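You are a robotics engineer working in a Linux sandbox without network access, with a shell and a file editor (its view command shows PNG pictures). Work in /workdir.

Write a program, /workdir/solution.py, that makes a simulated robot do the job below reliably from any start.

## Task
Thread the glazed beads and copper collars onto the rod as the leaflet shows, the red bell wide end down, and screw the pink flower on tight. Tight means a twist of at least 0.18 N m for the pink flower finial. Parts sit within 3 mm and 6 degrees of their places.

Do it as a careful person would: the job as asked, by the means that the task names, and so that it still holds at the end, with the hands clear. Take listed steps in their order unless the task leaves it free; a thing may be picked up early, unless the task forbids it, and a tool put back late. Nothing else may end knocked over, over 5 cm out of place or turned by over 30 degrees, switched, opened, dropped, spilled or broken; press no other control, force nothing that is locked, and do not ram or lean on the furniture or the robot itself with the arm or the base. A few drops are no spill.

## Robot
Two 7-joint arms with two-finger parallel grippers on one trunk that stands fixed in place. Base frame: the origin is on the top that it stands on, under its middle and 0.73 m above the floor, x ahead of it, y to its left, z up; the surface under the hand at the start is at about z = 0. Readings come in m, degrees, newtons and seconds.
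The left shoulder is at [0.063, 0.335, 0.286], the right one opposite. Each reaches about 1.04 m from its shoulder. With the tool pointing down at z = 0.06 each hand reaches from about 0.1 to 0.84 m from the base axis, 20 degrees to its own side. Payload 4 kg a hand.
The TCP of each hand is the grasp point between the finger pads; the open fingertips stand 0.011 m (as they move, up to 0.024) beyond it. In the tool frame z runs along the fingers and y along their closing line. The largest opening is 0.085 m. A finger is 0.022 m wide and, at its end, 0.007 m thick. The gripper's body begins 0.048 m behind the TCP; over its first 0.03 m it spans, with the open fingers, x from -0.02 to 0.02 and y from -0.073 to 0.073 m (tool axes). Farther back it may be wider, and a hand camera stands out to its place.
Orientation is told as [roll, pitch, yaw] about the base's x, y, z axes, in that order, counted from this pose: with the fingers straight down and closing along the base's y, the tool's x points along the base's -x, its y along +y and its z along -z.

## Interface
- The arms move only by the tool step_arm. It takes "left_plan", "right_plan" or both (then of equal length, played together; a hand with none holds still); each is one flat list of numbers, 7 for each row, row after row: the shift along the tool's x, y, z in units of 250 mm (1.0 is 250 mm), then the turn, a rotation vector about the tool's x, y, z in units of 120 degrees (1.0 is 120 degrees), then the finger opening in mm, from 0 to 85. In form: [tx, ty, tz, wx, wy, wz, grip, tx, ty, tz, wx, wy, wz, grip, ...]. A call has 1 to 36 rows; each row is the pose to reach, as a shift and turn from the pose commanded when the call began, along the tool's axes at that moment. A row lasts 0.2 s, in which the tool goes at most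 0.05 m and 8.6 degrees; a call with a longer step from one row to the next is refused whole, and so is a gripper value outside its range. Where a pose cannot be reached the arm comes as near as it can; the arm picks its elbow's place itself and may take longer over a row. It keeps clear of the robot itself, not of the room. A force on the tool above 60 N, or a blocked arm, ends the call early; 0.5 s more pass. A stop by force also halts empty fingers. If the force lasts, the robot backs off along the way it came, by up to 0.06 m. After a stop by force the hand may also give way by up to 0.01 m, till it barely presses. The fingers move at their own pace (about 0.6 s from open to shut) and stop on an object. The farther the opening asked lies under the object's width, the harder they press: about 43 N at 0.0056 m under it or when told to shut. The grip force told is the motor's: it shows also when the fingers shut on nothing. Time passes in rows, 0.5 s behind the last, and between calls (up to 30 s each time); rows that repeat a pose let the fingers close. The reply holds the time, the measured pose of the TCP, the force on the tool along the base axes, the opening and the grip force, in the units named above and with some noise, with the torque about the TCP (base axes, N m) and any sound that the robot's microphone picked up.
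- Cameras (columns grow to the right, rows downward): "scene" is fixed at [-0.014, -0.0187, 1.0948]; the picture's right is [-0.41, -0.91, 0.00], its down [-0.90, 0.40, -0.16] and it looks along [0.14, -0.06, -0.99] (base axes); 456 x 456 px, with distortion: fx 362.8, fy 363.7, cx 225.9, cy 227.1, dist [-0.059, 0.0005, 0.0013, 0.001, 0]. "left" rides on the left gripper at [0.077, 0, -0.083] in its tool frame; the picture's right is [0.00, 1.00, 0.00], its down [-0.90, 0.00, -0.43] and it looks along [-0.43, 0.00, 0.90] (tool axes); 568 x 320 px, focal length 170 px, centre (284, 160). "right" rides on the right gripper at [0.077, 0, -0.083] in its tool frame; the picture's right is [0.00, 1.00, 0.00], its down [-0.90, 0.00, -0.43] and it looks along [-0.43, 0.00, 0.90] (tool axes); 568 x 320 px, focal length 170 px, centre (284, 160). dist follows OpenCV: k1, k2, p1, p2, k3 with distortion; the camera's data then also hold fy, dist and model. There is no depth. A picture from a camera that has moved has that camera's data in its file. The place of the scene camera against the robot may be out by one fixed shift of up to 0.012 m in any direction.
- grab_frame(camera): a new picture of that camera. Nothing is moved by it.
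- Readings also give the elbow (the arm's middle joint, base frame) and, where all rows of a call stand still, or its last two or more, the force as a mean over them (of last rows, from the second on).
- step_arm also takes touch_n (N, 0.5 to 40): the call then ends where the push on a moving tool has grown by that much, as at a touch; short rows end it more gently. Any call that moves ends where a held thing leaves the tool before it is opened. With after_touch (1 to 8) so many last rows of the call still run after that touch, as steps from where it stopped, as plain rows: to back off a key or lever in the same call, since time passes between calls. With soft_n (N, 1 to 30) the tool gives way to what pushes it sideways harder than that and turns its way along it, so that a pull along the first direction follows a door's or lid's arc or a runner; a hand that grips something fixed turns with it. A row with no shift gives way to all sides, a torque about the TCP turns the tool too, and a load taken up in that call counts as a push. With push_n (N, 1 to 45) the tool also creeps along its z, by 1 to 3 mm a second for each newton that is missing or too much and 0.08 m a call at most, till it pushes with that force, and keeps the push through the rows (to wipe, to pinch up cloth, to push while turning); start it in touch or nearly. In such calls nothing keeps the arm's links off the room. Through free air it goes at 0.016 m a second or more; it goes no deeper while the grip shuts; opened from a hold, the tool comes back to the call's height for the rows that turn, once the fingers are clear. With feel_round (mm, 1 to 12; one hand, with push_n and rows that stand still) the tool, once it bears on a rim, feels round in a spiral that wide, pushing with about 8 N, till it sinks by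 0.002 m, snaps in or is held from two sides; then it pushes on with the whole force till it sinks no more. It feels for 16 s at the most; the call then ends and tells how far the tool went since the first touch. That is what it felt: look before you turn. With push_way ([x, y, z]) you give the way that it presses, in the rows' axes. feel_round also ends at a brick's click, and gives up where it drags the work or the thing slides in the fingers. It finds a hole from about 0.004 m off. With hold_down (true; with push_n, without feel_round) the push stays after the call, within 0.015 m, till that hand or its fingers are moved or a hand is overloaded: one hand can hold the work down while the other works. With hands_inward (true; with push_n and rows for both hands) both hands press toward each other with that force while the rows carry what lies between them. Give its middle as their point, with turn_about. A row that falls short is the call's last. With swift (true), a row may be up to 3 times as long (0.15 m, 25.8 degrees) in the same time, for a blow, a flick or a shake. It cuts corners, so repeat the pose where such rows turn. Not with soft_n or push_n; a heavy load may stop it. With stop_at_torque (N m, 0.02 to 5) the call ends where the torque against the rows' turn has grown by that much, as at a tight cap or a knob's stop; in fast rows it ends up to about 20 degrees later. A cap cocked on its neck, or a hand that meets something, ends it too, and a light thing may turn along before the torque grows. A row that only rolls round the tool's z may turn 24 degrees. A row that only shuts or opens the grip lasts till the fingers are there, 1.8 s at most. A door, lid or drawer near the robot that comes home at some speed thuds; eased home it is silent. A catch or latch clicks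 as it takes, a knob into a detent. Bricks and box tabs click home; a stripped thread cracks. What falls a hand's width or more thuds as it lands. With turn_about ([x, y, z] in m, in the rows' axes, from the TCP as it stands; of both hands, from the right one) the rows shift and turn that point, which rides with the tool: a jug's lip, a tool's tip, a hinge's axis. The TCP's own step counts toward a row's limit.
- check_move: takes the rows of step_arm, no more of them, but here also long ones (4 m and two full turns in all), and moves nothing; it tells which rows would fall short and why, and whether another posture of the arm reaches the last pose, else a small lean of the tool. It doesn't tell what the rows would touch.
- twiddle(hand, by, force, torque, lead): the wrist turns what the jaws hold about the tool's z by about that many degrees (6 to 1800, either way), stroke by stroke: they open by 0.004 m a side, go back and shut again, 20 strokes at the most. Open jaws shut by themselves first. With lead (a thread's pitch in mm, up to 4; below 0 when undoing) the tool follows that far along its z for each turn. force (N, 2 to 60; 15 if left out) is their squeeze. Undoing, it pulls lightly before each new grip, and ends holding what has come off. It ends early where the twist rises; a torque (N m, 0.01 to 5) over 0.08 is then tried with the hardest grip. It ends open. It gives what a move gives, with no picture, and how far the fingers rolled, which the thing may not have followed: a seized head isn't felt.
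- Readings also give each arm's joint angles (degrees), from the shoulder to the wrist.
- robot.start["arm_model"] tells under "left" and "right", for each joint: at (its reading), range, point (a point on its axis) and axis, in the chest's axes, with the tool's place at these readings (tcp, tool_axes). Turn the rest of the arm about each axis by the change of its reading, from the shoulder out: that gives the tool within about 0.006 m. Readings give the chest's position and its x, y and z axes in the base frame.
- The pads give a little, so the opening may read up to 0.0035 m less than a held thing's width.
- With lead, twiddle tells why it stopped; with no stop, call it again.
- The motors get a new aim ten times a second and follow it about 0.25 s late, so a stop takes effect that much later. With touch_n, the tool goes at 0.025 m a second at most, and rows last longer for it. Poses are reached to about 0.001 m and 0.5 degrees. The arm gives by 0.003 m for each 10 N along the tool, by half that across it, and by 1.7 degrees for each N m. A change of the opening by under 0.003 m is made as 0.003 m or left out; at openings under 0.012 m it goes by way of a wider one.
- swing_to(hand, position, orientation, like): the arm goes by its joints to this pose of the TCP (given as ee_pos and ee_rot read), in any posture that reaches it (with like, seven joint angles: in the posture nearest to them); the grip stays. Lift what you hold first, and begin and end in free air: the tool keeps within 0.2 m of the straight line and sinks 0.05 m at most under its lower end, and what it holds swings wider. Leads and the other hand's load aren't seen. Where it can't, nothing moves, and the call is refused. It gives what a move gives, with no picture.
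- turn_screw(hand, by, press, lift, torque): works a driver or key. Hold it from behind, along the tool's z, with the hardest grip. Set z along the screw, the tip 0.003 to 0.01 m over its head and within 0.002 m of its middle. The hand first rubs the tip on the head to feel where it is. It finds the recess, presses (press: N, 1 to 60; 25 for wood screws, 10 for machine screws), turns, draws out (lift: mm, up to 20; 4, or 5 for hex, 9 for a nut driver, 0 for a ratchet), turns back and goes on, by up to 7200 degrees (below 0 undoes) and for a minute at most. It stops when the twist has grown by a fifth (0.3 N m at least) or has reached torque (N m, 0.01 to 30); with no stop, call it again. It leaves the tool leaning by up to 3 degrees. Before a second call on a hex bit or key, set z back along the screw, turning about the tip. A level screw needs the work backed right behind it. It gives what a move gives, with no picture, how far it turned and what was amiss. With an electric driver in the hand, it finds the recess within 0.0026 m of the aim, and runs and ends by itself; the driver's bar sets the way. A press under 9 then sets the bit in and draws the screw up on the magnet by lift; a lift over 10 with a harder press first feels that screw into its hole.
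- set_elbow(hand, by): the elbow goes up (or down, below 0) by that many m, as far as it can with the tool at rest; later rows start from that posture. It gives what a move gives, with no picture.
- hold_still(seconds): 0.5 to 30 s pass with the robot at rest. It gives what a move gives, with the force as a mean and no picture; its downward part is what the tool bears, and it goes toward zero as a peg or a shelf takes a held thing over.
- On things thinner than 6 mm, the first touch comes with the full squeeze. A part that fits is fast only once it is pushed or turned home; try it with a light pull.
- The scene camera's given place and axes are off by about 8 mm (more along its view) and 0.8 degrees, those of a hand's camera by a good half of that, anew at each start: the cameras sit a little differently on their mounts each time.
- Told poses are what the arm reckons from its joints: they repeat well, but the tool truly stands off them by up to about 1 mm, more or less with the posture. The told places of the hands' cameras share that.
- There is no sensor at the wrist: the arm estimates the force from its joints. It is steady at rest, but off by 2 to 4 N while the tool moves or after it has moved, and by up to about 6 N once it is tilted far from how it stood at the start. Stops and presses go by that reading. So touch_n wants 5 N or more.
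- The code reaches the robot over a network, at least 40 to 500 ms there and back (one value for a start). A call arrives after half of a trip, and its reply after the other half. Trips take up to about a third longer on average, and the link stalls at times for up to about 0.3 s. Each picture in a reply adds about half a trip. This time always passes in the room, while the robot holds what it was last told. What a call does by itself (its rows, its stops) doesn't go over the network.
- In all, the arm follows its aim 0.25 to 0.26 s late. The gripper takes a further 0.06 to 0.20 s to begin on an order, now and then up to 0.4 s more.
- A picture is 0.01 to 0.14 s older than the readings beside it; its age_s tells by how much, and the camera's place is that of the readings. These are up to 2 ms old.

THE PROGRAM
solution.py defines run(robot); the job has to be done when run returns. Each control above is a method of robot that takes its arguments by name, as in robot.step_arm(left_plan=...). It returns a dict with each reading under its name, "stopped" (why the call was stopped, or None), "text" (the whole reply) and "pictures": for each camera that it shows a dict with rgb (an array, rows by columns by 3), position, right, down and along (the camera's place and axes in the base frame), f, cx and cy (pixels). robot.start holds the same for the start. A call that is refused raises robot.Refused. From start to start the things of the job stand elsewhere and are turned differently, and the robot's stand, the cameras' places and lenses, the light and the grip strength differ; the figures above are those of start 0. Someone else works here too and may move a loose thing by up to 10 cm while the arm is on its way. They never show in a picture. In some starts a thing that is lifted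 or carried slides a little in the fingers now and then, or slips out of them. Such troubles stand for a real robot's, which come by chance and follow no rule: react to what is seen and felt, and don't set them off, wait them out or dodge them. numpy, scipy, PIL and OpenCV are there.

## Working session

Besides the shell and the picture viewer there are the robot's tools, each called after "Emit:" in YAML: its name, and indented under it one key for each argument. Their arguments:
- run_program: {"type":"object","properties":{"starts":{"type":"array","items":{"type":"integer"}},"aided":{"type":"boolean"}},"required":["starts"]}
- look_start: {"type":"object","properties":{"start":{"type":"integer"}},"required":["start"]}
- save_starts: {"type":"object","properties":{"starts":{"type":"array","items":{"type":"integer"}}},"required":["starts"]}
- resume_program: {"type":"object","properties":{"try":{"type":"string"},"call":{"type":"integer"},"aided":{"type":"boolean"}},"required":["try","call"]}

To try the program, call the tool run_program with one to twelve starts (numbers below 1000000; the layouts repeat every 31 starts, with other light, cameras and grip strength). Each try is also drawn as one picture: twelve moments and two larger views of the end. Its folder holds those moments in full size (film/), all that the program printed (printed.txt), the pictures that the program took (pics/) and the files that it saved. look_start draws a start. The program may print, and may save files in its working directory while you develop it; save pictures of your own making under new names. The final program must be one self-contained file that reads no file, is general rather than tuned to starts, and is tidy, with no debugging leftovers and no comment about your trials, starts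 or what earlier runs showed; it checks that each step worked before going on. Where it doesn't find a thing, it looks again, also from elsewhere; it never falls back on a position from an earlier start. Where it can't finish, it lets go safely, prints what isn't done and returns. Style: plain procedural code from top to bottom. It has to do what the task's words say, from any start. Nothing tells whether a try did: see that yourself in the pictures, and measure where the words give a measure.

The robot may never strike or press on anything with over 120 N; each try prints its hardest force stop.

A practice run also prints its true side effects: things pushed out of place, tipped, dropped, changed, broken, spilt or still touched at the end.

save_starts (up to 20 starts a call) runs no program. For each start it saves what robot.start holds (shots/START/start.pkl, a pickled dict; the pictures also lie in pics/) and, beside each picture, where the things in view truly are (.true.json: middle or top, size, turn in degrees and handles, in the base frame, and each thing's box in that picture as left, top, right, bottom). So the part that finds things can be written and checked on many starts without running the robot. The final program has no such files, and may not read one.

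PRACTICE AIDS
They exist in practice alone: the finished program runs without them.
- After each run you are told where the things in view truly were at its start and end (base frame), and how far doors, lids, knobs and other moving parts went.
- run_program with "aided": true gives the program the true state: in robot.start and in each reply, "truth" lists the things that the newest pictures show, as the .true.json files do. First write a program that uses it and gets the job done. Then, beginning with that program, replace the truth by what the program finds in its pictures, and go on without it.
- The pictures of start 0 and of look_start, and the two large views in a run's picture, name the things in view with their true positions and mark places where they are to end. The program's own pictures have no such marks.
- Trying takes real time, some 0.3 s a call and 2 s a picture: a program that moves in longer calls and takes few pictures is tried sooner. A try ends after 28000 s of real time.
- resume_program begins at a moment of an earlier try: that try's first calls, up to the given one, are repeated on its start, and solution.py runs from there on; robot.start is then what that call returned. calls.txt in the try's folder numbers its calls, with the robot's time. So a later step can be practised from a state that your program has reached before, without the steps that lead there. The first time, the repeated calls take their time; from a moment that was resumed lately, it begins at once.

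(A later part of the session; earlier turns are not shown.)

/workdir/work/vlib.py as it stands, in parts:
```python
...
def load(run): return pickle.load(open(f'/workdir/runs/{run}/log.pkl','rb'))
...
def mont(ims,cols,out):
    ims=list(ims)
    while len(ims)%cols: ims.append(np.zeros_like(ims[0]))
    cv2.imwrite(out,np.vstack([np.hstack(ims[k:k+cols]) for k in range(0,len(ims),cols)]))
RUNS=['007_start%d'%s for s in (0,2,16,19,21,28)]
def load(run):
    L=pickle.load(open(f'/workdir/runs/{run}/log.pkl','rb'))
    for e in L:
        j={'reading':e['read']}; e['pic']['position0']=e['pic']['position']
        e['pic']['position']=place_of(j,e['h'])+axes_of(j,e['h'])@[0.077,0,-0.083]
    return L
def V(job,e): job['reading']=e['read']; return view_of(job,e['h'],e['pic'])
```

```bash
cd /workdir; cat src/b_geom.py; cat src/d_motion.py
```

```text
# ---------------------------------------------------------------- hand and arm geometry

def outward(azimuth):
    """The level unit vector at this angle from the base's x."""
    return np.array([np.cos(np.radians(azimuth)), np.sin(np.radians(azimuth)), 0.0])


def aim(azimuth, lean):
    """Tool axes (columns) with the camera toward the azimuth and the wrist leaning that way."""
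    sin, cos = np.sin(np.radians(lean)), np.cos(np.radians(lean))
    x = cos * outward(azimuth) - sin * UP
    z = -sin * outward(azimuth) - cos * UP
    return np.column_stack([x, np.cross(z, x), z])


def bearing(hand, point):
    """The direction in which a point lies from the hand's shoulder."""
    return np.degrees(np.arctan2(point[1] - SIDE[hand] * SHOULDER[1], point[0] - SHOULDER[0]))


def fingertip(opening):
    """How far the fingertips stand beyond the TCP: they swing on an arc."""
    return np.sqrt(0.05715 ** 2 - (opening / 2 - 0.0057) ** 2) - 0.03287


def pad_point(width, height, lean):
    """Where on the pads (tool frame) a thing is held that is widest at this height."""
    sin, cos = np.sin(np.radians(lean)), np.cos(np.radians(lean))
    room = height - TIP_GAP
    x = np.sign(sin) * max(0.0, 0.011 - room / max(2 * abs(sin), 1e-6))
    return np.array([x, 0.0, fingertip(width) - (room - (0.011 - abs(x)) * abs(sin)) / cos])


def box_points(x, y, z, spacing):
    """Points that fill a box given by its three ranges."""
    ticks = [np.linspace(a, b, int(np.ceil(abs(b - a) / spacing)) + 1) for a, b in (x, y, z)]
    return np.stack(np.meshgrid(*ticks), -1).reshape(-1, 3)


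def hand_points(opening, width):
    """Points (tool frame) on the hand while it shuts from an opening to a width."""
    inner, outer, tip = width / 2, opening / 2, fingertip(width)
    finger = np.vstack([
        box_points((-0.011, 0.011), (inner, outer + 0.007), (tip - 0.018, tip), 0.009),
        box_points((-0.011, 0.011), (inner, outer + 0.013), (tip - 0.04, tip - 0.018), 0.012),
        box_points((-0.016, 0.016), (inner, outer + 0.03), (-0.04, -0.022), 0.02),
        box_points((-0.02, 0.02), (0.0, 0.07), (-0.09, -0.05), 0.02)])
    turn = np.radians(np.arange(0, 360, 30))
    wrist = [np.column_stack([r * np.cos(turn), r * np.sin(turn), np.full(12, -back)])
             for back, r in ((0.1, 0.04), (0.13, 0.04), (0.16, 0.04), (0.19, 0.04), (0.22, 0.046),
                             (0.25, 0.05), (0.28, 0.06), (0.31, 0.065), (0.35, 0.05))]
    camera = box_points((0.067, 0.098), (-0.014, 0.014), (-0.115, -0.085), 0.016)
    socket = box_points((-0.053, -0.04), (-0.018, 0.018), (-0.12, -0.085), 0.02)
    module = box_points((0.04, 0.082), (-0.048, 0.048), (-0.172, -0.135), 0.025)
    return np.vstack([finger, finger * [1, -1, 1], camera, socket, module] + wrist)


def zyz_angles(frames):
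    """The turns about z, y and z (the middle one positive) that make up these frames."""
    first = np.arctan2(frames[:, 1, 2], frames[:, 0, 2])
    middle = np.arccos(np.clip(frames[:, 2, 2], -1, 1))
    last = np.arctan2(frames[:, 2, 1], -frames[:, 2, 0])
    return np.degrees([first, middle, last])


def wrap(angle):
    return (angle + 180.0) % 360.0 - 180.0


def unit(vectors):
    return vectors / np.maximum(np.linalg.norm(vectors, axis=-1, keepdims=True), 1e-12)


def postures(hand, places, axes, swivel):
    """Joint angles, elbows and wrists for TCP places, the elbow swung from upright by swivel."""
    mirror = np.array([1.0, SIDE[hand], 1.0])
    axes = axes * np.outer(mirror, mirror)
    wrist = places * mirror - WRIST_TO_TCP * axes[:, 2]
    span = np.linalg.norm(wrist - SHOULDER, axis=1, keepdims=True)
    line = (wrist - SHOULDER) / span
    above = unit(UP - line * line[:, 2:])
    swung = np.cos(np.radians(swivel)) * above + np.sin(np.radians(swivel)) * np.cross(line, above)
    cos = np.clip((UPPER_ARM ** 2 + span ** 2 - FOREARM ** 2) / (2 * UPPER_ARM * span), -1, 1)
    upper = cos * line + np.sqrt(1 - cos ** 2) * swung
    elbow = SHOULDER + UPPER_ARM * upper
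    fore = unit(wrist - elbow)
    hinge = np.cross(swung, line)
    j1, j2, j3 = zyz_angles(np.stack([np.cross(hinge, upper), hinge, upper], -1))
    back = np.abs(j3) > 90
    j1, j2, j3 = wrap(j1 + 180 * back), np.where(back, -j2, j2), wrap(j3 + 180 * back)
    j4 = np.degrees(np.arccos(np.clip(np.sum(upper * fore, 1), -1, 1)))
    j5, j6, j7 = zyz_angles(np.stack([np.cross(hinge, fore), hinge, fore], 1) @ (axes * [-1, -1, 1]))
    return np.column_stack([-j1, j2, j3, j4, j5, j6, j7]), elbow * mirror, wrist * mirror


# ---------------------------------------------------------------- clearances

def gap_to_cylinder(points, centre, radius, top):
    """Distance of points from an upright cylinder that stands on the table."""
    side = np.hypot(points[..., 0] - centre[0], points[..., 1] - centre[1]) - radius
    over = points[..., 2] - top
    return np.where((side > 0) & (over > 0), np.hypot(side, over), np.maximum(side, over))


def gap_to_box(points, low, high):
    beyond = np.maximum(np.array(low) - points, points - np.array(high))
    return np.linalg.norm(np.maximum(beyond, 0), axis=-1) + np.minimum(beyond.max(-1), 0)


def gap_to_rod(points, start, end, radius):
    start, along = np.array(start), np.array(end) - np.array(start)
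    share = np.clip((points - start) @ along / (along @ along), 0, 1)
    return np.linalg.norm(points - start - share[..., None] * along, axis=-1) - radius


def gap_to_trunk(points):
    """Distance from the robot's fixed pieces: the camera mast and the two arm columns."""
    folded = np.stack([points[..., 0], np.abs(points[..., 1]), points[..., 2]], -1)
    return np.min([gap_to_cylinder(points, (0, 0), 0.051, 0.06),
                   gap_to_box(points, (-0.13, -0.027, 0.06), (0.072, 0.027, 0.098)),
                   gap_to_rod(points, (-0.01, 0, 0.09), (-0.16, 0, 0.75), 0.02),
                   gap_to_cylinder(folded, SHOULDER, 0.047, 0.2),
                   gap_to_rod(folded, SHOULDER - 0.06 * UP, SHOULDER, 0.065),
                   gap_to_box(folded, (0.0, 0.3, 0.0), (0.06, 0.36, 0.09))], axis=0)


def map_cells(points):
    """The map's row and column under each point."""
    cells = np.rint((points[..., :2] - MAP_CORNER) / MAP_CELL).astype(int)
    return tuple(np.moveaxis(np.clip(cells, 0, np.array(MAP_SHAPE) - 1), -1, 0))


def gap_to_room(job, points, but=None):
    """Distance from the totem, the loose parts (but one) and the tall things on the map."""
    gaps = [gap_to_cylinder(points, job["rod"], BASE_RADIUS, BASE_TOP),
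            gap_to_cylinder(points, job["rod"], 0.03, TALLEST),
            np.maximum(job["room"][map_cells(points)], points[..., 2] - TALLEST)]
    for part in job["parts"]:
        if part is not but:
            width, height, _ = SIZE[part["kind"]]
            gaps.append(gap_to_cylinder(points, part["at"], width / 2,
                                        part["at"][2] + height / 2))
    return np.min(gaps, axis=0)


def best_posture(hand, places, axes):
    """The strain of the easiest way for the arm to follow these places, and its joint angles."""
    best = (np.inf, None)
    for swivel in (0, -25, 25, -50, 50):
        joints, elbows, wrists = postures(hand, places, axes, swivel)
        spare = JOINT_LIMITS - np.abs(joints)
        if spare.min() < 2 or joints[:, 3].min() < 15:
            continue
        if len(places) > 1 and np.abs(np.diff(joints[:, 4:], axis=0)).max() > 70:
            continue
        shoulder = SHOULDER * [1, SIDE[hand], 1]
        share = np.linspace(0, 1, 6)[:, None, None]
        links = np.vstack([elbows + share * (wrists - elbows),
                           elbows + 0.5 * share * (shoulder - elbows)])
        room = gap_to_trunk(links).min() - 0.05
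        if room < 0 or elbows[:, 2].min() < TALLEST + 0.08:
            continue
        strain = (abs(swivel) / 50 + np.sum(np.maximum(0, 1 - spare.min(0) / 20) ** 2) * 2
                  + max(0, 1 - joints[:, 5].min() / 30) + max(0, 1 - joints[:, 3].min() / 45)
                  + max(0, 1 - room / 0.04))
        if strain < best[0]:
            best = (strain, joints)
    return best


def way_out(grip_at, azimuth, slant):
    """The TCP's places from a grip up to the travel height, backing off at first by slant."""
    hover = grip_at + HOVER * UP + slant * outward(azimuth)
    top = np.array([hover[0], hover[1], TRAVEL_Z])
    return np.array([grip_at, (grip_at + hover) / 2] + list(np.linspace(hover, top, 5)))


def plan_grips(job, part, leans, azimuths=range(0, 360, 10), hands=HANDS):
    """Ways to take a part (or put it) where it is said to be, the safest first."""
    width, height, bears = SIZE[part["kind"]]
    shape = hand_points(width + SPARE_OPENING, width)
    contact = np.array([part["at"][0], part["at"][1], part["at"][2] - height / 2 + bears])
    grips = []
    for lean in leans:
        for azimuth in azimuths:
            axes = aim(azimuth, lean)
            grip_at = contact - axes @ pad_point(width, bears, lean)
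            for slant in (0.0, 0.05):
                way = way_out(grip_at, azimuth, slant)
                points = way[:, None] + shape @ axes.T
                gap = min(gap_to_room(job, points[:5], part).min(),
                          gap_to_trunk(points).min() - 0.002)
                if gap < 0.002:
                    continue
                for hand in hands:
                    strain, joints = best_posture(hand, way, axes)
                    if joints is not None:
                        cost = strain + 4 * max(0, 1 - gap / 0.02) ** 2 + 10 * slant
                        grips.append({"hand": hand, "azimuth": azimuth, "lean": lean, "axes": axes,
                                      "way": way, "joints": joints[-1], "gap": gap, "cost": cost})
                if gap > 0.02:
                    break
    return sorted(grips, key=lambda grip: grip["cost"])


# ---------------------------------------------------------------- moving

class Trouble(Exception):
    """A step did not work; the message says what was seen or felt."""


def place_of(job, hand):
    return np.array(job["reading"][hand + "_ee_pos"])


def axes_of(job, hand):
    turn = Rotation.from_euler("xyz", job["reading"][hand + "_ee_rot"], degrees=True)
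    return turn.as_matrix() * [-1, 1, -1]


def rows_through(job, hand, places, axes, pace):
    """Rows that take the TCP through the places, at most pace apart, turning it evenly to axes."""
    start, was = place_of(job, hand), job["axes"][hand]
    turn = np.degrees(Rotation.from_matrix(was.T @ axes).as_rotvec())
    path = [start]
    for place in places:
        count = max(np.linalg.norm(place - path[-1]) / pace,
                    np.linalg.norm(turn) / len(places) / (160 * pace), 1)
        path += list(np.linspace(path[-1], place, int(np.ceil(count)) + 1)[1:])
    return [[*(was.T @ (place - start) / 0.25), *(turn * (i + 1) / (len(path) - 1) / 120),
             job["opening"][hand]] for i, place in enumerate(path[1:])]


def flat_plan(hand, rows):
    return {hand + "_plan": [float(number) for row in rows for number in row]}


def in_reach(job, hand, places, axes=None):
    """Whether the arm could follow these places from its present posture."""
    rows = rows_through(job, hand, places, job["axes"][hand] if axes is None else axes, 0.5)
    return "fall short" not in job["robot"].check_move(**flat_plan(hand, rows))["text"]


def move(job, hand, places, axes=None, pace=0.04, **options):
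    """Go through the places in straight lines; tell whether the hand got there unstopped."""
    axes = job["axes"][hand] if axes is None else axes
    rows = rows_through(job, hand, places, axes, pace)
    job["reading"] = job["robot"].step_arm(**flat_plan(hand, rows), **options)
    off = np.degrees(Rotation.from_matrix(axes.T @ axes_of(job, hand)).magnitude())
    job["axes"][hand] = axes if off < 1.5 else axes_of(job, hand)
    return (not job["reading"]["stopped"] and off < 1.5
            and np.linalg.norm(place_of(job, hand) - places[-1]) < 0.004)


def shift(job, hand, by, **options):
    return move(job, hand, [place_of(job, hand) + by], **options)


def settle(job, hand, place, within=0.0005):
    """Take up what the arm has left over on its way to a place."""
    for _ in range(3):
        if np.linalg.norm(place_of(job, hand) - place) > within:
            move(job, hand, [place])


def set_jaws(job, hand, opening):
    """Open or shut the jaws where they are and tell how wide they then stand."""
    job["opening"][hand] = min(85.0, 1000 * opening)
    row = [0, 0, 0, 0, 0, 0, job["opening"][hand]]
    job["reading"] = job["robot"].step_arm(**flat_plan(hand, [row, row]))
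    return job["reading"][hand + "_width"]


def rise(job, hand):
    """Go straight up to the travel height."""
    climb = TRAVEL_Z - place_of(job, hand)[2]
    if climb > 0.005:
        shift(job, hand, climb * UP)
    if place_of(job, hand)[2] < TRAVEL_Z - 0.03:
        raise Trouble(f"the {hand} hand could not rise")


def swing(job, hand, place, axes, joints=None):
    """Bring a raised hand to a raised pose, in a known posture; tell whether it got there."""
    if joints is None:
        joints = best_posture(hand, place[None], axes)[1]
        joints = None if joints is None else joints[0]
    like = {} if joints is None else {"like": joints.tolist()}
    turn = Rotation.from_matrix(axes * [-1, 1, -1]).as_euler("xyz", degrees=True)
    try:
        job["reading"] = job["robot"].swing_to(hand=hand, position=place.tolist(),
                                               orientation=turn.tolist(), **like)
    except job["robot"].Refused:
        return in_reach(job, hand, [place], axes) and move(job, hand, [place], axes)
    there = not job["reading"]["stopped"] and np.linalg.norm(place_of(job, hand) - place) < 0.01
    job["axes"][hand] = axes if there else axes_of(job, hand)
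    return there


def go_to_view(job, hand, view):
    """Swing to a pose given as (x, y, z, azimuth, lean) for the left hand, mirrored for the right."""
    x, y, z, azimuth, lean = view
    rise(job, hand)
    return swing(job, hand, np.array([x, SIDE[hand] * y, z]), aim(SIDE[hand] * azimuth, lean))


def park(job, hand):
    """Put a hand away to its own side."""
    away = np.array([PARKED[0], SIDE[hand] * PARKED[1], PARKED[2]])
    if np.linalg.norm(place_of(job, hand) - away) > 0.02:
        go_to_view(job, hand, PARKED)


def travel(job, hand, place, axes, joints=None):
    """With the other hand parked, rise and swing to a raised pose, if need be by way of the middle."""
    park(job, HANDS[hand == "left"])
    rise(job, hand)
    return (swing(job, hand, place, axes, joints)
            or go_to_view(job, hand, MIDWAY) and swing(job, hand, place, axes, joints))
```

```bash
cd /workdir; cat src/c_fit.py; cat src/c_find.py
```

```text
# ---------------------------------------------------------------- pictures and outlines

def view_of(job, hand, picture):
    """A hand camera's picture with what is needed to measure in it."""
    rgb = np.asarray(picture["rgb"], np.float32)
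    view = {"hand": hand, "rgb": rgb, "tone": rgb @ TONES.T, "f": picture["f"],
            "middle": np.array([picture["cx"], picture["cy"]]) - 0.5,
            "tcp": place_of(job, hand), "tool": axes_of(job, hand),
            "told_at": place_of(job, hand) + axes_of(job, hand) @ CAMERA_ON_TOOL,
            "told_axes": Rotation.from_matrix(np.column_stack(
                [picture["right"], picture["down"], picture["along"]])).as_matrix()}
    return add_colours(mounted(view, job["mount"][hand]))


def mounted(view, mount):
    """The view with its camera shifted and turned from the told place, in the camera's axes."""
    return dict(view, at=view["told_at"] + view["told_axes"] @ mount[:3],
                axes=view["told_axes"] @ Rotation.from_rotvec(mount[3:]).as_matrix())


def project(view, points):
    local = (points - view["at"]) @ view["axes"]
    return view["middle"] + view["f"] * local[..., :2] / np.maximum(local[..., 2:], 1e-3)


def cast(view, pixels, height):
    """Where the lines of sight through pixels meet a level plane."""
    flat = (pixels - view["middle"]) / view["f"]
    rays = np.concatenate([flat, np.ones_like(flat[..., :1])], -1) @ view["axes"].T
    return view["at"] + rays * (height - view["at"][2]) / np.minimum(rays[..., 2:], -1e-3)


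def sample(image, pixels):
    """The image's values at pixels, which come in rows and columns; 0 outside of it."""
    return cv2.remap(image, pixels.astype(np.float32), None, cv2.INTER_LINEAR)


def in_picture(view, pixels, margin):
    size = np.array(view["rgb"].shape[1::-1])
    return np.all((pixels > margin) & (pixels < size - 1 - margin), -1)


def across(axis):
    """Two unit vectors square to an axis and to each other."""
    first = unit(np.cross(axis, np.eye(3)[np.argmin(np.abs(axis))]))
    return np.array([first, np.cross(axis, first)])


def rings(thing, profile):
    """Points on a round thing, from its (height, radius) pairs in mm."""
    turn = np.radians(np.arange(0, 360, 7.5))
    circle = np.column_stack([np.cos(turn), np.sin(turn)]) @ across(thing["up"])
    foot = thing["at"] - thing["up"] * SIZE[thing["kind"]][1] / 2
    return np.vstack([foot + (z * thing["up"] + r * circle) / 1000 for z, r in profile])


def hull(view, points, count):
    """So many points spread along the outline of a convex thing, and its normals in the picture."""
    pixels = project(view, points)
    corners = cv2.convexHull(pixels.astype(np.float32), returnPoints=False)[:, 0]
    corners = np.append(corners, corners[0])
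    sides = np.diff(pixels[corners], axis=0)
    run = np.append(0, np.cumsum(np.linalg.norm(sides, axis=1)))
    stops = (np.arange(count) + 0.5) * run[-1] / count
    on = np.column_stack([np.interp(stops, run, points[corners, i]) for i in range(3)])
    return on, unit(sides[np.searchsorted(run, stops) - 1][:, ::-1] * [1, -1])


def outline(view, thing):
    """Points where a thing shows an edge in this view, and the edges' normals."""
    kind, sight = thing["kind"], unit(view["at"] - thing["at"])
    if kind == "pads":
        pieces = [hull(view, thing["at"] + PAD * [1, side, 1] @ view["tool"].T, 64)
                  for side in (1, -1)]
    else:
        pieces = [hull(view, rings(thing, PROFILE[kind]), 64)]
    if "bare" in thing:
        shaft = thing["at"] + np.linspace(thing["bare"], ROD_TOP - 0.002, 40)[:, None] * thing["up"]
        shaft -= thing["up"] * BASE_TOP / 2
        radius = np.where(shaft[:, 2:] > ROD_SHOULDER, THREAD_RADIUS, ROD_RADIUS)
        for side in (1, -1):
            way = side * unit(np.cross(thing["up"], sight))
            normal = unit(project(view, shaft + 0.001 * way) - project(view, shaft))
            lengthwise = unit(np.diff(project(view, shaft[[0, -1]]), axis=0))
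            pieces.append((shaft + radius * way,
                           unit(normal - lengthwise * (normal @ lengthwise.T))))
    elif sight @ thing["up"] > 0.45:
        pieces += [hull(view, rings(thing, [ring]), 24) for ring in MARKS.get(kind, [])]
    points, normals = (np.vstack(both) for both in zip(*pieces))
    seen = in_picture(view, project(view, points), 3)
    return points[seen], normals[seen]


def edges(view, pixels, normals, reach):
    """How far along each normal the clearest edge lies (px), and how clear it is."""
    steps = np.arange(-reach - 1, reach + 1.1, 0.5)
    tones = sample(view["tone"], pixels[:, None] + steps[:, None] * normals[:, None])
    change = np.linalg.norm(tones[:, 2:] - tones[:, :-2], axis=-1)
    rows, steps = np.arange(len(pixels)), steps[1:-1]
    best = 1 + np.argmax((change / (1 + (steps / reach) ** 2))[:, 1:-1], axis=1)
    before, peak, after = (change[rows, best + i] for i in (-1, 0, 1))
    lean = 0.5 * (after - before) / np.maximum(2 * peak - before - after, 1e-3)
    return steps[best] + 0.5 * np.clip(lean, -1, 1), peak


def fit(views, thing, slack, tilt=0.0, reaches=(5, 3, 2, 2)):
    """Move a thing till its outline lies on the edges in the views.

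    slack tells how far it may be off along x, y and z, and tilt by what angle. The result's
    "match" is the share of the outline that ends up on a clear edge."""
    thing = dict(thing, match=0.0)
    spread = np.maximum(np.append(slack, np.full(2, np.radians(tilt))), 1e-6)
    gone, hinges = np.zeros(5), across(thing["up"])
    for reach in reaches:
        rates, offsets, clear = [], [], []
        for view in views:
            points, normals = outline(view, thing)
            if len(points) == 0:
                return thing
            pixels = project(view, points)
            moves = list(np.eye(3)) + [np.cross(hinge, points - thing["at"]) for hinge in hinges]
            rates.append(np.column_stack([np.sum((project(view, points + 1e-5 * move) - pixels)
                                                 * normals, 1) / 1e-5 for move in moves]))
            offset, change = edges(view, pixels, normals, reach)
            offsets.append(offset)
            clear.append(np.clip(change / CLEAR_EDGE, 0, 1) ** 2)
        rates, offsets, clear = np.vstack(rates), np.hstack(offsets), np.hstack(clear)
        step = np.zeros(5)
        for scale in reach * np.array([1.0, 0.5, 0.25, 0.25]):
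            weight = clear / (1 + ((offsets - rates @ step) / scale) ** 2) ** 2
            step = np.linalg.solve(rates.T * weight @ rates + np.diag(spread ** -2),
                                   rates.T @ (weight * offsets) - gone / spread ** 2)
        gone += step
        thing.update(at=thing["at"] + step[:3],
                     up=Rotation.from_rotvec(step[3:] @ hinges).apply(thing["up"]),
                     match=np.mean(clear * (np.abs(offsets - rates @ step) < 0.8)))
    return thing


# ---------------------------------------------------------------- finding things

def map_points(height, cell=MAP_CELL):
    """The middles of the map's cells at a height."""
    x, y = np.meshgrid(*(corner + np.arange(0, count * MAP_CELL, cell)
                         for corner, count in zip(MAP_CORNER, MAP_SHAPE)), indexing="ij")
    return np.stack([x, y, np.full(x.shape, height)], -1)


def add_colours(view):
    """Give the view its hue, saturation and brightness, balanced by the table top in it."""
    rgb = view["rgb"]
    pixels = project(view, box_points((0.1, 0.55), (-0.45, 0.45), (0, 0), 0.01))
    seen = sample(rgb, pixels[None])[0]
    seen = seen[(seen[:, 1] > 70) & (np.abs(seen[:, 0] - 1.03 * seen[:, 1]) < 0.13 * seen[:, 1])
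                & (np.abs(seen[:, 2] - 0.86 * seen[:, 1]) < 0.1 * seen[:, 1])]
    table = np.median(seen, axis=0) if len(seen) > 30 else 155 * TABLE_TINT
    balanced = rgb * TABLE_TINT / table
    view["hsv"] = cv2.cvtColor(balanced, cv2.COLOR_RGB2HSV)
    view["hsv"][..., 2] = balanced.mean(-1)
    return view


def coloured(view, kind):
    """1 where the picture has the colour of this kind of thing, else 0."""
    hue, spread, pale, vivid, dark, bright = COLOUR[kind]
    if kind not in view:
        h, s, v = np.moveaxis(view["hsv"], -1, 0)
        view[kind] = np.float32((np.abs(wrap(h - hue)) <= spread) & (s >= pale) & (s <= vivid)
                                & (v >= dark) & (v <= bright))
    return view[kind]


def share(view, thing, image, inner, outer):
    """The mean of an image between two scaled copies of a thing's outline."""
    rim = project(view, hull(view, rings(thing, PROFILE[thing["kind"]]), 32)[0])
    middle = rim.mean(0)
    return sample(image, middle + np.linspace(inner, outer, 4)[:, None, None] * (rim - middle)).mean()


def likeness(view, thing):
    """From 0 to 1: how well outline and colour suit the thing, with bare table round it."""
    return (thing["match"] * share(view, thing, coloured(view, thing["kind"]), 0.55, 0.85)
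            * share(view, thing, coloured(view, "table"), 1.25, 1.6))


def spot(view, kind):
    """The things of a kind that this view seems to show standing on the table."""
    width, height, _ = SIZE[kind]
    cell = min(width / 8, 0.006)
    grid = map_points(height / 2, cell)
    plan = sample(coloured(view, kind), project(view, grid))
    blob = (cv2.GaussianBlur(plan, (0, 0), 0.3 * width / cell)
            - cv2.GaussianBlur(plan, (0, 0), 0.6 * width / cell))
    found = []
    for at in grid[(blob > 0.15) & (blob == ndimage.maximum_filter(blob, int(width / cell)))]:
        thing = {"kind": kind, "at": at, "up": UP}
        if (unit(view["at"] - at)[2] > 0.4 and in_picture(view, project(view, at), 5)
                and share(view, thing, coloured(view, "table"), 1.4, 1.7) > 0.3):
            thing = fit([view], thing, (0.01, 0.01, 0.0))
            found.append(dict(thing, view=view, score=likeness(view, thing)))
    return [thing for thing in found if thing["score"] > 0.25]


def agreeing(sightings, count, within):
    """So many groups of sightings that agree on a place, the best supported first."""
    groups = []
    while sightings and len(groups) < count:
        near = [[other for other in sightings if np.linalg.norm(other["at"] - one["at"]) < within]
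                for one in sightings]
        best = max(near, key=lambda group: sum(one["score"] ** 2 for one in group))
        if sum(one["score"] ** 2 for one in best) < SURE:
            break
        groups.append(best)
        sightings = [one for one in sightings if not any(one is other for other in best)]
    return groups


def find_pads(views, mount):
    """Where the camera sees the middle between the open pads; they stay put from view to view."""
    view = dict(mounted(views[0], mount), tone=np.mean([one["tone"] for one in views], axis=0))
    pads = fit([view], {"kind": "pads", "at": view["tcp"], "up": UP}, np.full(3, 0.004),
               reaches=(8, 5, 3, 2, 2))
    return (pads["at"] - view["at"]) @ view["axes"] if pads["match"] > 0.6 else None


def calibrate(job, views):
    """Find how the cameras sit on their mounts, from the things on the table and the open pads."""
    groups = [group for kind in SIZE for group in agreeing(
        [one for view in views for one in spot(view, kind)], max(1, ORDER.count(kind)), 0.03)]
    pixels = [[project(one["view"], one["at"]) for one in group] for group in groups]
    own = {hand: [view for view in views if view["hand"] == hand] for hand in HANDS}
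    pads = {}

    def misfit(guess):
        mounts = dict(zip(HANDS, guess[:12].reshape(2, 6)))
        errors = [(project(mounted(one["view"], mounts[one["view"]["hand"]]),
                           np.append(place, one["at"][2])) - pixel) / 0.4
                  for group, seen, place in zip(groups, pixels, guess[12:].reshape(-1, 2))
                  for one, pixel in zip(group, seen)]
        for hand in HANDS:
            errors.append(mounts[hand] / np.repeat([0.005, np.radians(0.5)], 3))
            if pads.get(hand) is not None:
                view = mounted(own[hand][0], mounts[hand])
                errors.append(((view["tcp"] - view["at"]) @ view["axes"] - pads[hand]) / 5e-5)
        return np.concatenate(errors)

    guess = np.append(np.zeros(12), [group[0]["at"][:2] for group in groups])
    for _ in range(3):
        guess = least_squares(misfit, guess, loss="soft_l1", x_scale=0.005).x
        job["mount"] = dict(zip(HANDS, guess[:12].reshape(2, 6)))
        pads.update({hand: find_pads(own[hand], job["mount"][hand]) for hand in HANDS if own[hand]})
    return [mounted(view, job["mount"][view["hand"]]) for view in views]


def map_room(job, views):
    """Map how far each place is from the table's edge and from whatever else stands on it."""
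    grid = map_points(0.0)
    bare = np.zeros(MAP_SHAPE, bool)
    for view in views:
        table = cv2.blur(coloured(view, "table"), (3, 3))
        bare |= (sample(table, project(view, grid)) > 0.7) & (unit(view["at"] - grid)[..., 2] > 0.4)
    known = (gap_to_trunk(grid) < 0.03) | (gap_to_things(job, grid) < 0.02)
    patches = ndimage.label(ndimage.binary_opening(bare | known, iterations=3))[0]
    free = patches == patches[map_cells(job["base"]["at"])]
    corners = cv2.boxPoints(cv2.minAreaRect(np.argwhere(free & bare)[:, ::-1]))
    top = cv2.fillConvexPoly(np.zeros(MAP_SHAPE, np.uint8), np.int32(np.rint(corners)), 1) > 0
    taken = ndimage.binary_opening(top & ~free, iterations=4)
    job["room"] = (ndimage.distance_transform_edt(~taken) - 1) * MAP_CELL
    job["edge"] = ndimage.distance_transform_edt(top) * MAP_CELL
    job["dbg"]=bare,free,top,taken
```

```bash
cd /workdir; cat work/aided_task.py; cat work/vlib.py; cat work/mp.py; cat work/truthjob.py
```

```text
import pickle,time
LOG=[]
def snap(job,hand,tag,**kw):
    r=job['robot'].grab_frame(camera=hand)
    rd={k:v for k,v in job['reading'].items() if k not in('pictures','truth','text')}
    LOG.append(dict(h=hand,tag=tag,pic=r['pictures'][hand],truth=r['truth'],read=rd,**kw))
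    return r['truth']
def near(truth,kind,at):
    c=[o for o in truth if kind_of(o['name'])==kind]
    if not c: return None
    return min(c,key=lambda o:np.linalg.norm(np.array(o['centre'])-at))
def say(job,hand,*a):
    r=job['reading']; print('%.0f'%r['clock'],*a,'|',hand,r[hand+'_ee_pos'],r[hand+'_force'],r[hand+'_width'],np.int32(r[hand+'_joint angles']),str(r['stopped'])[:110],r.get('heard',''))
def rod_grip(job,hand,lean):
    best=None
    for az in range(0,360,10):
        axes=aim(az,lean); g=job['rod']-axes@pad_point(0.05,0.014,lean)*[1,1,0]
        way=np.array([g+z*UP for z in np.linspace(0.055 if lean else 0.26,TRAVEL_Z,6)])
        s,j=best_posture(hand,way,axes)
        if j is None: continue
        pts=way[:,None]+hand_points(0.072,0.02)@axes.T
        gap=min(gap_to_trunk(pts).min(),np.maximum(job["room"][map_cells(pts)], pts[..., 2] - TALLEST).min())
        c=s+4*max(0,1-gap/0.04)**2+(abs(j[0,6])/200 if lean else abs(j[0,6]*SIDE[hand]+100)/100)
        if best is None or c<best['cost']: best=dict(cost=c,azimuth=az,axes=axes,way=way,joints=j[-1])
    return best
def take(job,part,leans):
    kind=part['kind'];w,h,b=SIZE[kind]
    for g in plan_grips(job,part,leans)[:8]:
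        hand=g['hand']
        ok=travel(job,hand,g['way'][-1],g['axes'],g['joints']); say(job,hand,'travel',kind,g['azimuth'],g['lean'],'gap %.3f cost %.1f'%(g['gap'],g['cost']),np.int32(g['joints']),ok)
        if ok and in_reach(job,hand,[g['way'][2],g['way'][0],g['way'][2],g['way'][-1]]): break
        print('  not in reach')
    else: return None
    job['opening'][hand]=1000*(w+SPARE_OPENING)
    move(job,hand,[g['way'][2]])
    o=near(snap(job,hand,'hover',kind=kind),kind,part['at'])
    d=np.array(o['centre'])-part['at']
    if np.linalg.norm(d)>0.004 or o['tilt']>5:
        print('MOVED',kind,part['at'],o); part['at']=np.array(o['centre']); rise(job,hand); return None
    ok=move(job,hand,[g['way'][0]+0.004*UP],touch_n=8); settle(job,hand,g['way'][0]); say(job,hand,'down',ok,np.round(g['way'][0],4))
    set_jaws(job,hand,w-0.012); say(job,hand,'shut')
    o=near(snap(job,hand,'shut',kind=kind),kind,part['at']); print('   ',o['centre'],o['tilt'],'was',part['at'])
    off=axes_of(job,hand).T@(part['at']-place_of(job,hand))
    ok=move(job,hand,[g['way'][2],g['way'][-1]],pace=0.03); say(job,hand,'lifted',ok)
    return dict(hand=hand,lean=g['lean'],off=off,part=part)
def run(robot):
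    try: work(robot)
    finally:
        pickle.dump(LOG,open('log.pkl','wb'))
        print('.'*1500)
def lost(job,held):
    hand=held['hand'];kind=held['part']['kind']
    if job['reading'][hand+'_width']>SIZE[kind][0]-0.007: return False
    say(job,hand,'LOST',kind); job['reading']=job['robot'].hold_still(seconds=2); set_jaws(job,hand,0.085)
    for v in (SURVEY[2],SURVEY[0]):
        go_to_view(job,hand,v); T=snap(job,hand,'lost',kind=kind); print([o for o in T if kind_of(o['name'])==kind])
    known=[p['at'] for p in job['parts'] if p is not held['part']]+[job['rod']]
    c=[o for o in T if kind_of(o['name'])==kind and min(np.linalg.norm((np.array(o['centre'])-k)[:2]) for k in known)>0.005]
    if c: held['part']['at']=np.array(c[0]['centre'])
    if not c or c[0]['tilt']%180>5: raise Trouble('lost')
    return True
def work(robot):
    job={'robot':robot,'reading':robot.start,'opening':{h:85. for h in HANDS}}
    job['axes']={h:axes_of(job,h) for h in HANDS}
    things=[]
    for h in HANDS: rise(job,h)
    for h in HANDS: park(job,h); say(job,h,'park')
    for h in HANDS:
        for v in SURVEY:
            ok=go_to_view(job,h,v); say(job,h,'view',ok)
            for o in snap(job,h,'survey'):
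                if not any(p['name']==o['name'] and p['centre']==o['centre'] for p in things): things.append(o)
    job.update(truth_job(things)); print(len(job['parts']),'parts')
    top=BASE_TOP
    for kind in ORDER:
      for attempt in range(4):
        w,h,b=SIZE[kind]; lean=0 if kind=='flower' else LEAN
        part=[p for p in job['parts'] if p['kind']==kind][0]
        gs=plan_grips(job,part,[lean])
        if not gs or gs[0]['cost']>3.5:
            print('needs staging',kind); return
        held=take(job,part,[lean])
        if held is None or lost(job,held): continue
        hand=held['hand']; g=rod_grip(job,hand,lean)
        ok=travel(job,hand,g['way'][-1],g['axes'],g['joints']); say(job,hand,'at rod',ok,g['azimuth'],np.int32(g['joints']))
        if lost(job,held): continue
        def tcp(z): return job['rod']+(z+h/2)*UP-g['axes']@held['off']
        for side in (0.03,0):
            move(job,hand,[tcp(ROD_TOP+0.035)+side*g['axes'][:,1]],pace=0.03)
            T=snap(job,hand,'rod',kind=kind)
        if lost(job,held): continue
        o=near(T,kind,job['rod']+0.3*UP); exp=place_of(job,hand)+axes_of(job,hand)@held['off']
        print('    held',o['centre'],o['tilt'],'err',np.round(1000*axes_of(job,hand).T@(o['centre']-exp),1))
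        if np.linalg.norm(o['centre']-exp)>0.0018:
            print('SLID'); held['off']=axes_of(job,hand).T@(o['centre']-place_of(job,hand))
        job['rod'][:2]=[o for o in T if 'base' in o['name']][0]['centre'][:2]
        move(job,hand,[tcp(ROD_TOP+0.004)],pace=0.02); settle(job,hand,tcp(ROD_TOP+0.004)); say(job,hand,'over',np.round(tcp(ROD_TOP+0.004),4))
        ok=shift(job,hand,(top-0.004-ROD_TOP-0.004)*UP,touch_n=7)
        say(job,hand,'seat %.4f want %.4f'%((place_of(job,hand)+g['axes']@held['off'])[2]-h/2,top))
        snap(job,hand,'seat',kind=kind)
        if kind=='flower':
            for k in range(2):
                r=job['reading']=robot.twiddle(hand=hand,by=1500,force=20,torque=0.28,lead=1.25); say(job,hand,'twiddle',r.get('fingers rolled'),r.get('strokes'),r[hand+'_torque'])
                print([(o['name'],o['centre'],o['yaw']) for o in snap(job,hand,'screw',kind=kind) if 'base' in o['name'] or 'pink' in o['name']])
                if r['stopped']: break
            job['axes'][hand]=axes_of(job,hand); job['opening'][hand]=70
        else:
            set_jaws(job,hand,w+0.016)
            shift(job,hand,0.05*outward(g['azimuth'])+0.04*UP)
            o=near(snap(job,hand,'stack',kind=kind),kind,job['rod']+(top+h/2)*UP); print('    sits',o['centre'],o['tilt'])
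        rise(job,hand)
        job['parts']=[p for p in job['parts'] if p is not part]; top+=h
        break
    g=rod_grip(job,hand,LEAN); job['opening'][hand]=85
    travel(job,hand,g['way'][-1]+0.06*outward(g['azimuth']),g['axes'],g['joints']); shift(job,hand,-0.11*UP); snap(job,hand,'final'); park(job,hand)
import pickle,glob,time,os
for f in ['src/a_head.py','work/vconst.py','src/b_geom.py','src/c_fit.py','src/c_find.py','src/d_motion.py','work/truthjob.py']:
    if os.path.exists('/workdir/'+f): exec(open('/workdir/'+f).read())
np.set_printoptions(precision=2,suppress=True,linewidth=200)
def load(run): return pickle.load(open(f'/workdir/runs/{run}/log.pkl','rb'))
def tthings(T):
    out=[]
    for o in T:
        k=kind_of(o['name'])
        if k: out.append(dict(kind=k,at=np.array(o['centre']),up=UP,tilt=o['tilt']))
        elif 'base' in o['name']: out.append(dict(kind='base',at=np.array(o['centre'][:2]+[0.016]),up=UP,bare=0.05,tilt=o['tilt']))
    for t in out:
        if t['kind']!='base' and t['at'][2]<SIZE[t['kind']][1]/2+0.001: t['at'][2]=SIZE[t['kind']][1]/2
    return out
def draw(view,things,S=5,R=45,centre=None,extra=None):
    c=project(view,things[0]['at']) if centre is None else centre
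    M=np.float32([[S,0,S*R-S*c[0]],[0,S,S*R-S*c[1]]])
    im=cv2.warpAffine(view['rgb'][...,::-1].astype(np.uint8),M,(2*R*S,2*R*S),flags=cv2.INTER_CUBIC)
    for t in things:
        p,n=outline(view,t)
        for q in project(view,p)@M[:,:2].T+M[:,2]: cv2.circle(im,(int(q[0]*8),int(q[1]*8)),8,(0,255,0),-1,cv2.LINE_AA,3)
    if extra: cv2.putText(im,extra,(3,12),0,.45,(255,0,255),1)
    return im
def mont(ims,cols,out):
    ims=list(ims)
    while len(ims)%cols: ims.append(np.zeros_like(ims[0]))
    cv2.imwrite(out,np.vstack([np.hstack(ims[k:k+cols]) for k in range(0,len(ims),cols)]))
RUNS=['007_start%d'%s for s in (0,2,16,19,21,28)]
def load(run):
    L=pickle.load(open(f'/workdir/runs/{run}/log.pkl','rb'))
    for e in L:
        j={'reading':e['read']}; e['pic']['position0']=e['pic']['position']
        e['pic']['position']=place_of(j,e['h'])+axes_of(j,e['h'])@[0.077,0,-0.083]
    return L
def V(job,e): job['reading']=e['read']; return view_of(job,e['h'],e['pic'])
exec(open('/workdir/work/vlib.py').read())
def gap_to_things(job,p):
    return np.min([gap_to_cylinder(p,t['at'],SIZE[t['kind']][0]/2,SIZE[t['kind']][1]) for t in job['parts']+[job['base']]],0)
M=pickle.load(open('/workdir/work/mounts2.pkl','rb')); ims=[]
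for run in RUNS:
    job={'mount':M[run]}
    L=[e for e in load(run) if e['tag']=='survey']; TT=[o for e in L for o in e['truth']]; T=tthings(TT)
    job['parts']=[t for t in T if t['kind']!='base']; job['base']=[t for t in T if t['kind']=='base'][0]
    map_room(job,[V(job,e) for e in L]); bare,free,top,taken=job['dbg']
    im=np.zeros(MAP_SHAPE+(3,),np.uint8); im[top]=(60,60,60); im[bare]=(90,130,90); im[free&top]+=50; im[taken]=(0,0,200)
    tr=truth_room(TT)<0; im[tr^ndimage.binary_erosion(tr)]=(255,255,0)
    for t in T: c=map_cells(t['at']); cv2.circle(im,(int(c[1]),int(c[0])),int(SIZE[t['kind']][0]/0.01),(255,255,255),1)
    ims.append(cv2.resize(im[::-1,::-1],None,fx=1.5,fy=1.5,interpolation=cv2.INTER_NEAREST))
mont(ims,3,'/workdir/work/a.png')
def kind_of(name):
    w=name.split()
    if 'collar' in w: return 'collar'
    if 'finial' in w: return 'flower'
    if 'bead' in w: return w[0]
def truth_room(things):
    X,Y=np.meshgrid(MAP_CORNER[0]+MAP_CELL*np.arange(MAP_SHAPE[0]),MAP_CORNER[1]+MAP_CELL*np.arange(MAP_SHAPE[1]),indexing='ij')
    B=np.zeros(MAP_SHAPE,bool)
    for o in things:
        c=o['centre']
        if 'jar' in o['name']: B|=np.hypot(X-c[0],Y-c[1])<0.046
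        if 'leaflet' in o['name']:
            a=np.radians(o['yaw']);u=(X-c[0])*np.cos(a)+(Y-c[1])*np.sin(a);v=-(X-c[0])*np.sin(a)+(Y-c[1])*np.cos(a)
            B|=(abs(u)<.213)&(abs(v)<.1)
    return ndimage.distance_transform_edt(~B)*MAP_CELL-MAP_CELL
def truth_job(things):
    job={'parts':[{'kind':kind_of(o['name']),'at':np.array(o['centre'])} for o in things if kind_of(o['name'])]}
    job['rod']=np.array([o['centre'][:2]+[0.] for o in things if 'base' in o['name']][0])
    job['room']=truth_room(things)
    return job
```

```bash
cd /workdir; cat > work/q.py <<'E'
exec(open('/workdir/work/vlib.py').read())
ims=[]
for run in RUNS[:4]:
    L=[e for e in load(run) if e['tag']=='survey']
    for e in L[:5]+L[5:6]: ims.append(e['pic']['rgb'][...,::-1])
mont(ims[:12],3,'/workdir/work/a.png')
E
python work/q.py; cat work/e2e.py
```

```text
exec(open('/workdir/work/vlib.py').read())
M=pickle.load(open('/workdir/work/mounts2.pkl','rb')); ALL=[]
for run in RUNS:
    L=load(run); job={'mount':M[run]}; top=BASE_TOP
    for i,e in enumerate(L):
        if e['tag']!='seat': continue
        k=e['kind']; hov,shut,r1,r2=L[i-4:i]; h=e['h']
        vh,vs,v1,v2=[V(job,x) for x in (hov,shut,r1,r2)]
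        pick=lambda e,v,k:min([t for t in tthings(e['truth']) if t['kind']==k],key=lambda t:np.linalg.norm(t['at']-v['tcp']))
        t=pick(hov,vh,k); f=fit([vh],t,[0.01,0.01,0.0002]); A=vs['tool']
        off=A.T@(f['at']-vs['tcp']); offy=off[1]; off[1]=0
        base=dict(pick(r2,v2,'base'),bare=max(top+0.004,0.15))
        b=fit([v1,v2],base,[0.005,0.005,0.0002],0.3); tip=b['at']+b['up']*0.24
        exp=v2['tcp']+v2['tool']@off
        g=fit([v2],dict(t,at=exp),[0.0001,0.0001,0.005],reaches=(8,5,3,2))
        tt=pick(r2,v2,k); true=tt['at']-(base['at']+0.24*UP)
        err=(exp-tip)-true
        rad=unit(v2['tool'][:,0]*[1,1,0]); lat=v2['tool'][:,1]; rad0=unit(A[:,0]*[1,1,0])
        row=1000*np.array([err@rad,err@lat,(f['at']-t['at'])@rad0,(f['at']-t['at'])[2],offy,(tip-base['at'])@rad,(tip-base['at'])@lat,(g['at']-exp)[2],(tt['at']-exp)[2]])
        ALL.append(row)
        if abs(row[:2]).max()>1.3 or abs(row[7]-row[8])>1.5: print(run[4:],h[0],k,row.round(1),'%.2f %.2f %.2f'%(f['match'],b['match'],g['match']))
        top+=SIZE[k][1]
ALL=np.array(ALL); print('errRad errLat partRad partZ offy rodRad rodLat slide trueSlide'); print(ALL.mean(0),ALL.std(0))
```

View /workdir/work/a.png

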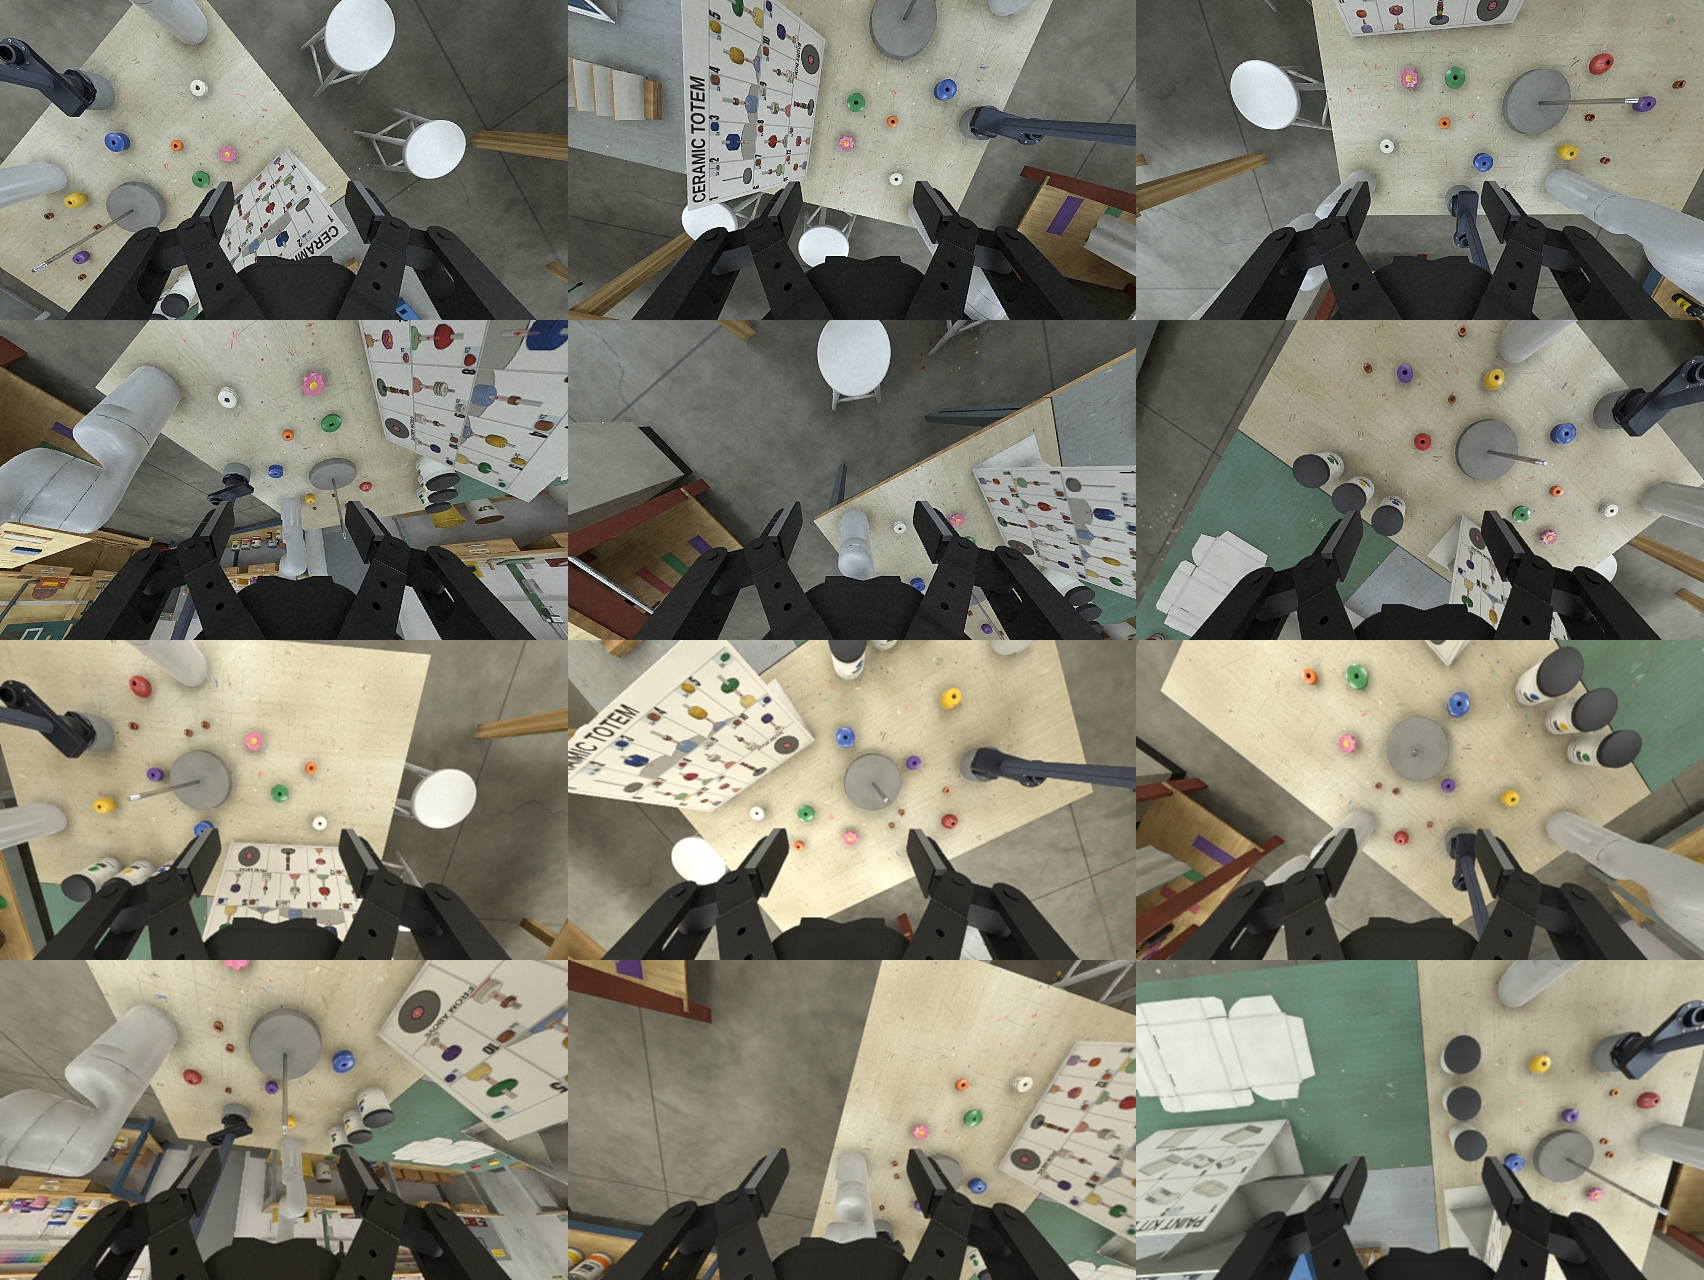

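```bash
cd /workdir; cat > work/q.py <<'E'
exec(open('/workdir/work/vlib.py').read())
M=pickle.load(open('/workdir/work/mounts2.pkl','rb'))
ims=[]
for run in RUNS:
    job={'mount':M[run]}
    L=[e for e in load(run) if e['tag']=='survey']
    for e in (L[0],L[1],L[6]):
        v=V(job,e); s=cv2.GaussianBlur(v['hsv'][...,1],(0,0),1)
        ims.append(cv2.applyColorMap(np.uint8(np.clip(s/0.3,0,1)*255),cv2.COLORMAP_JET))
mont(ims,3,'/workdir/work/a.png')
E
python work/q.py
```

```text
(no output)
```

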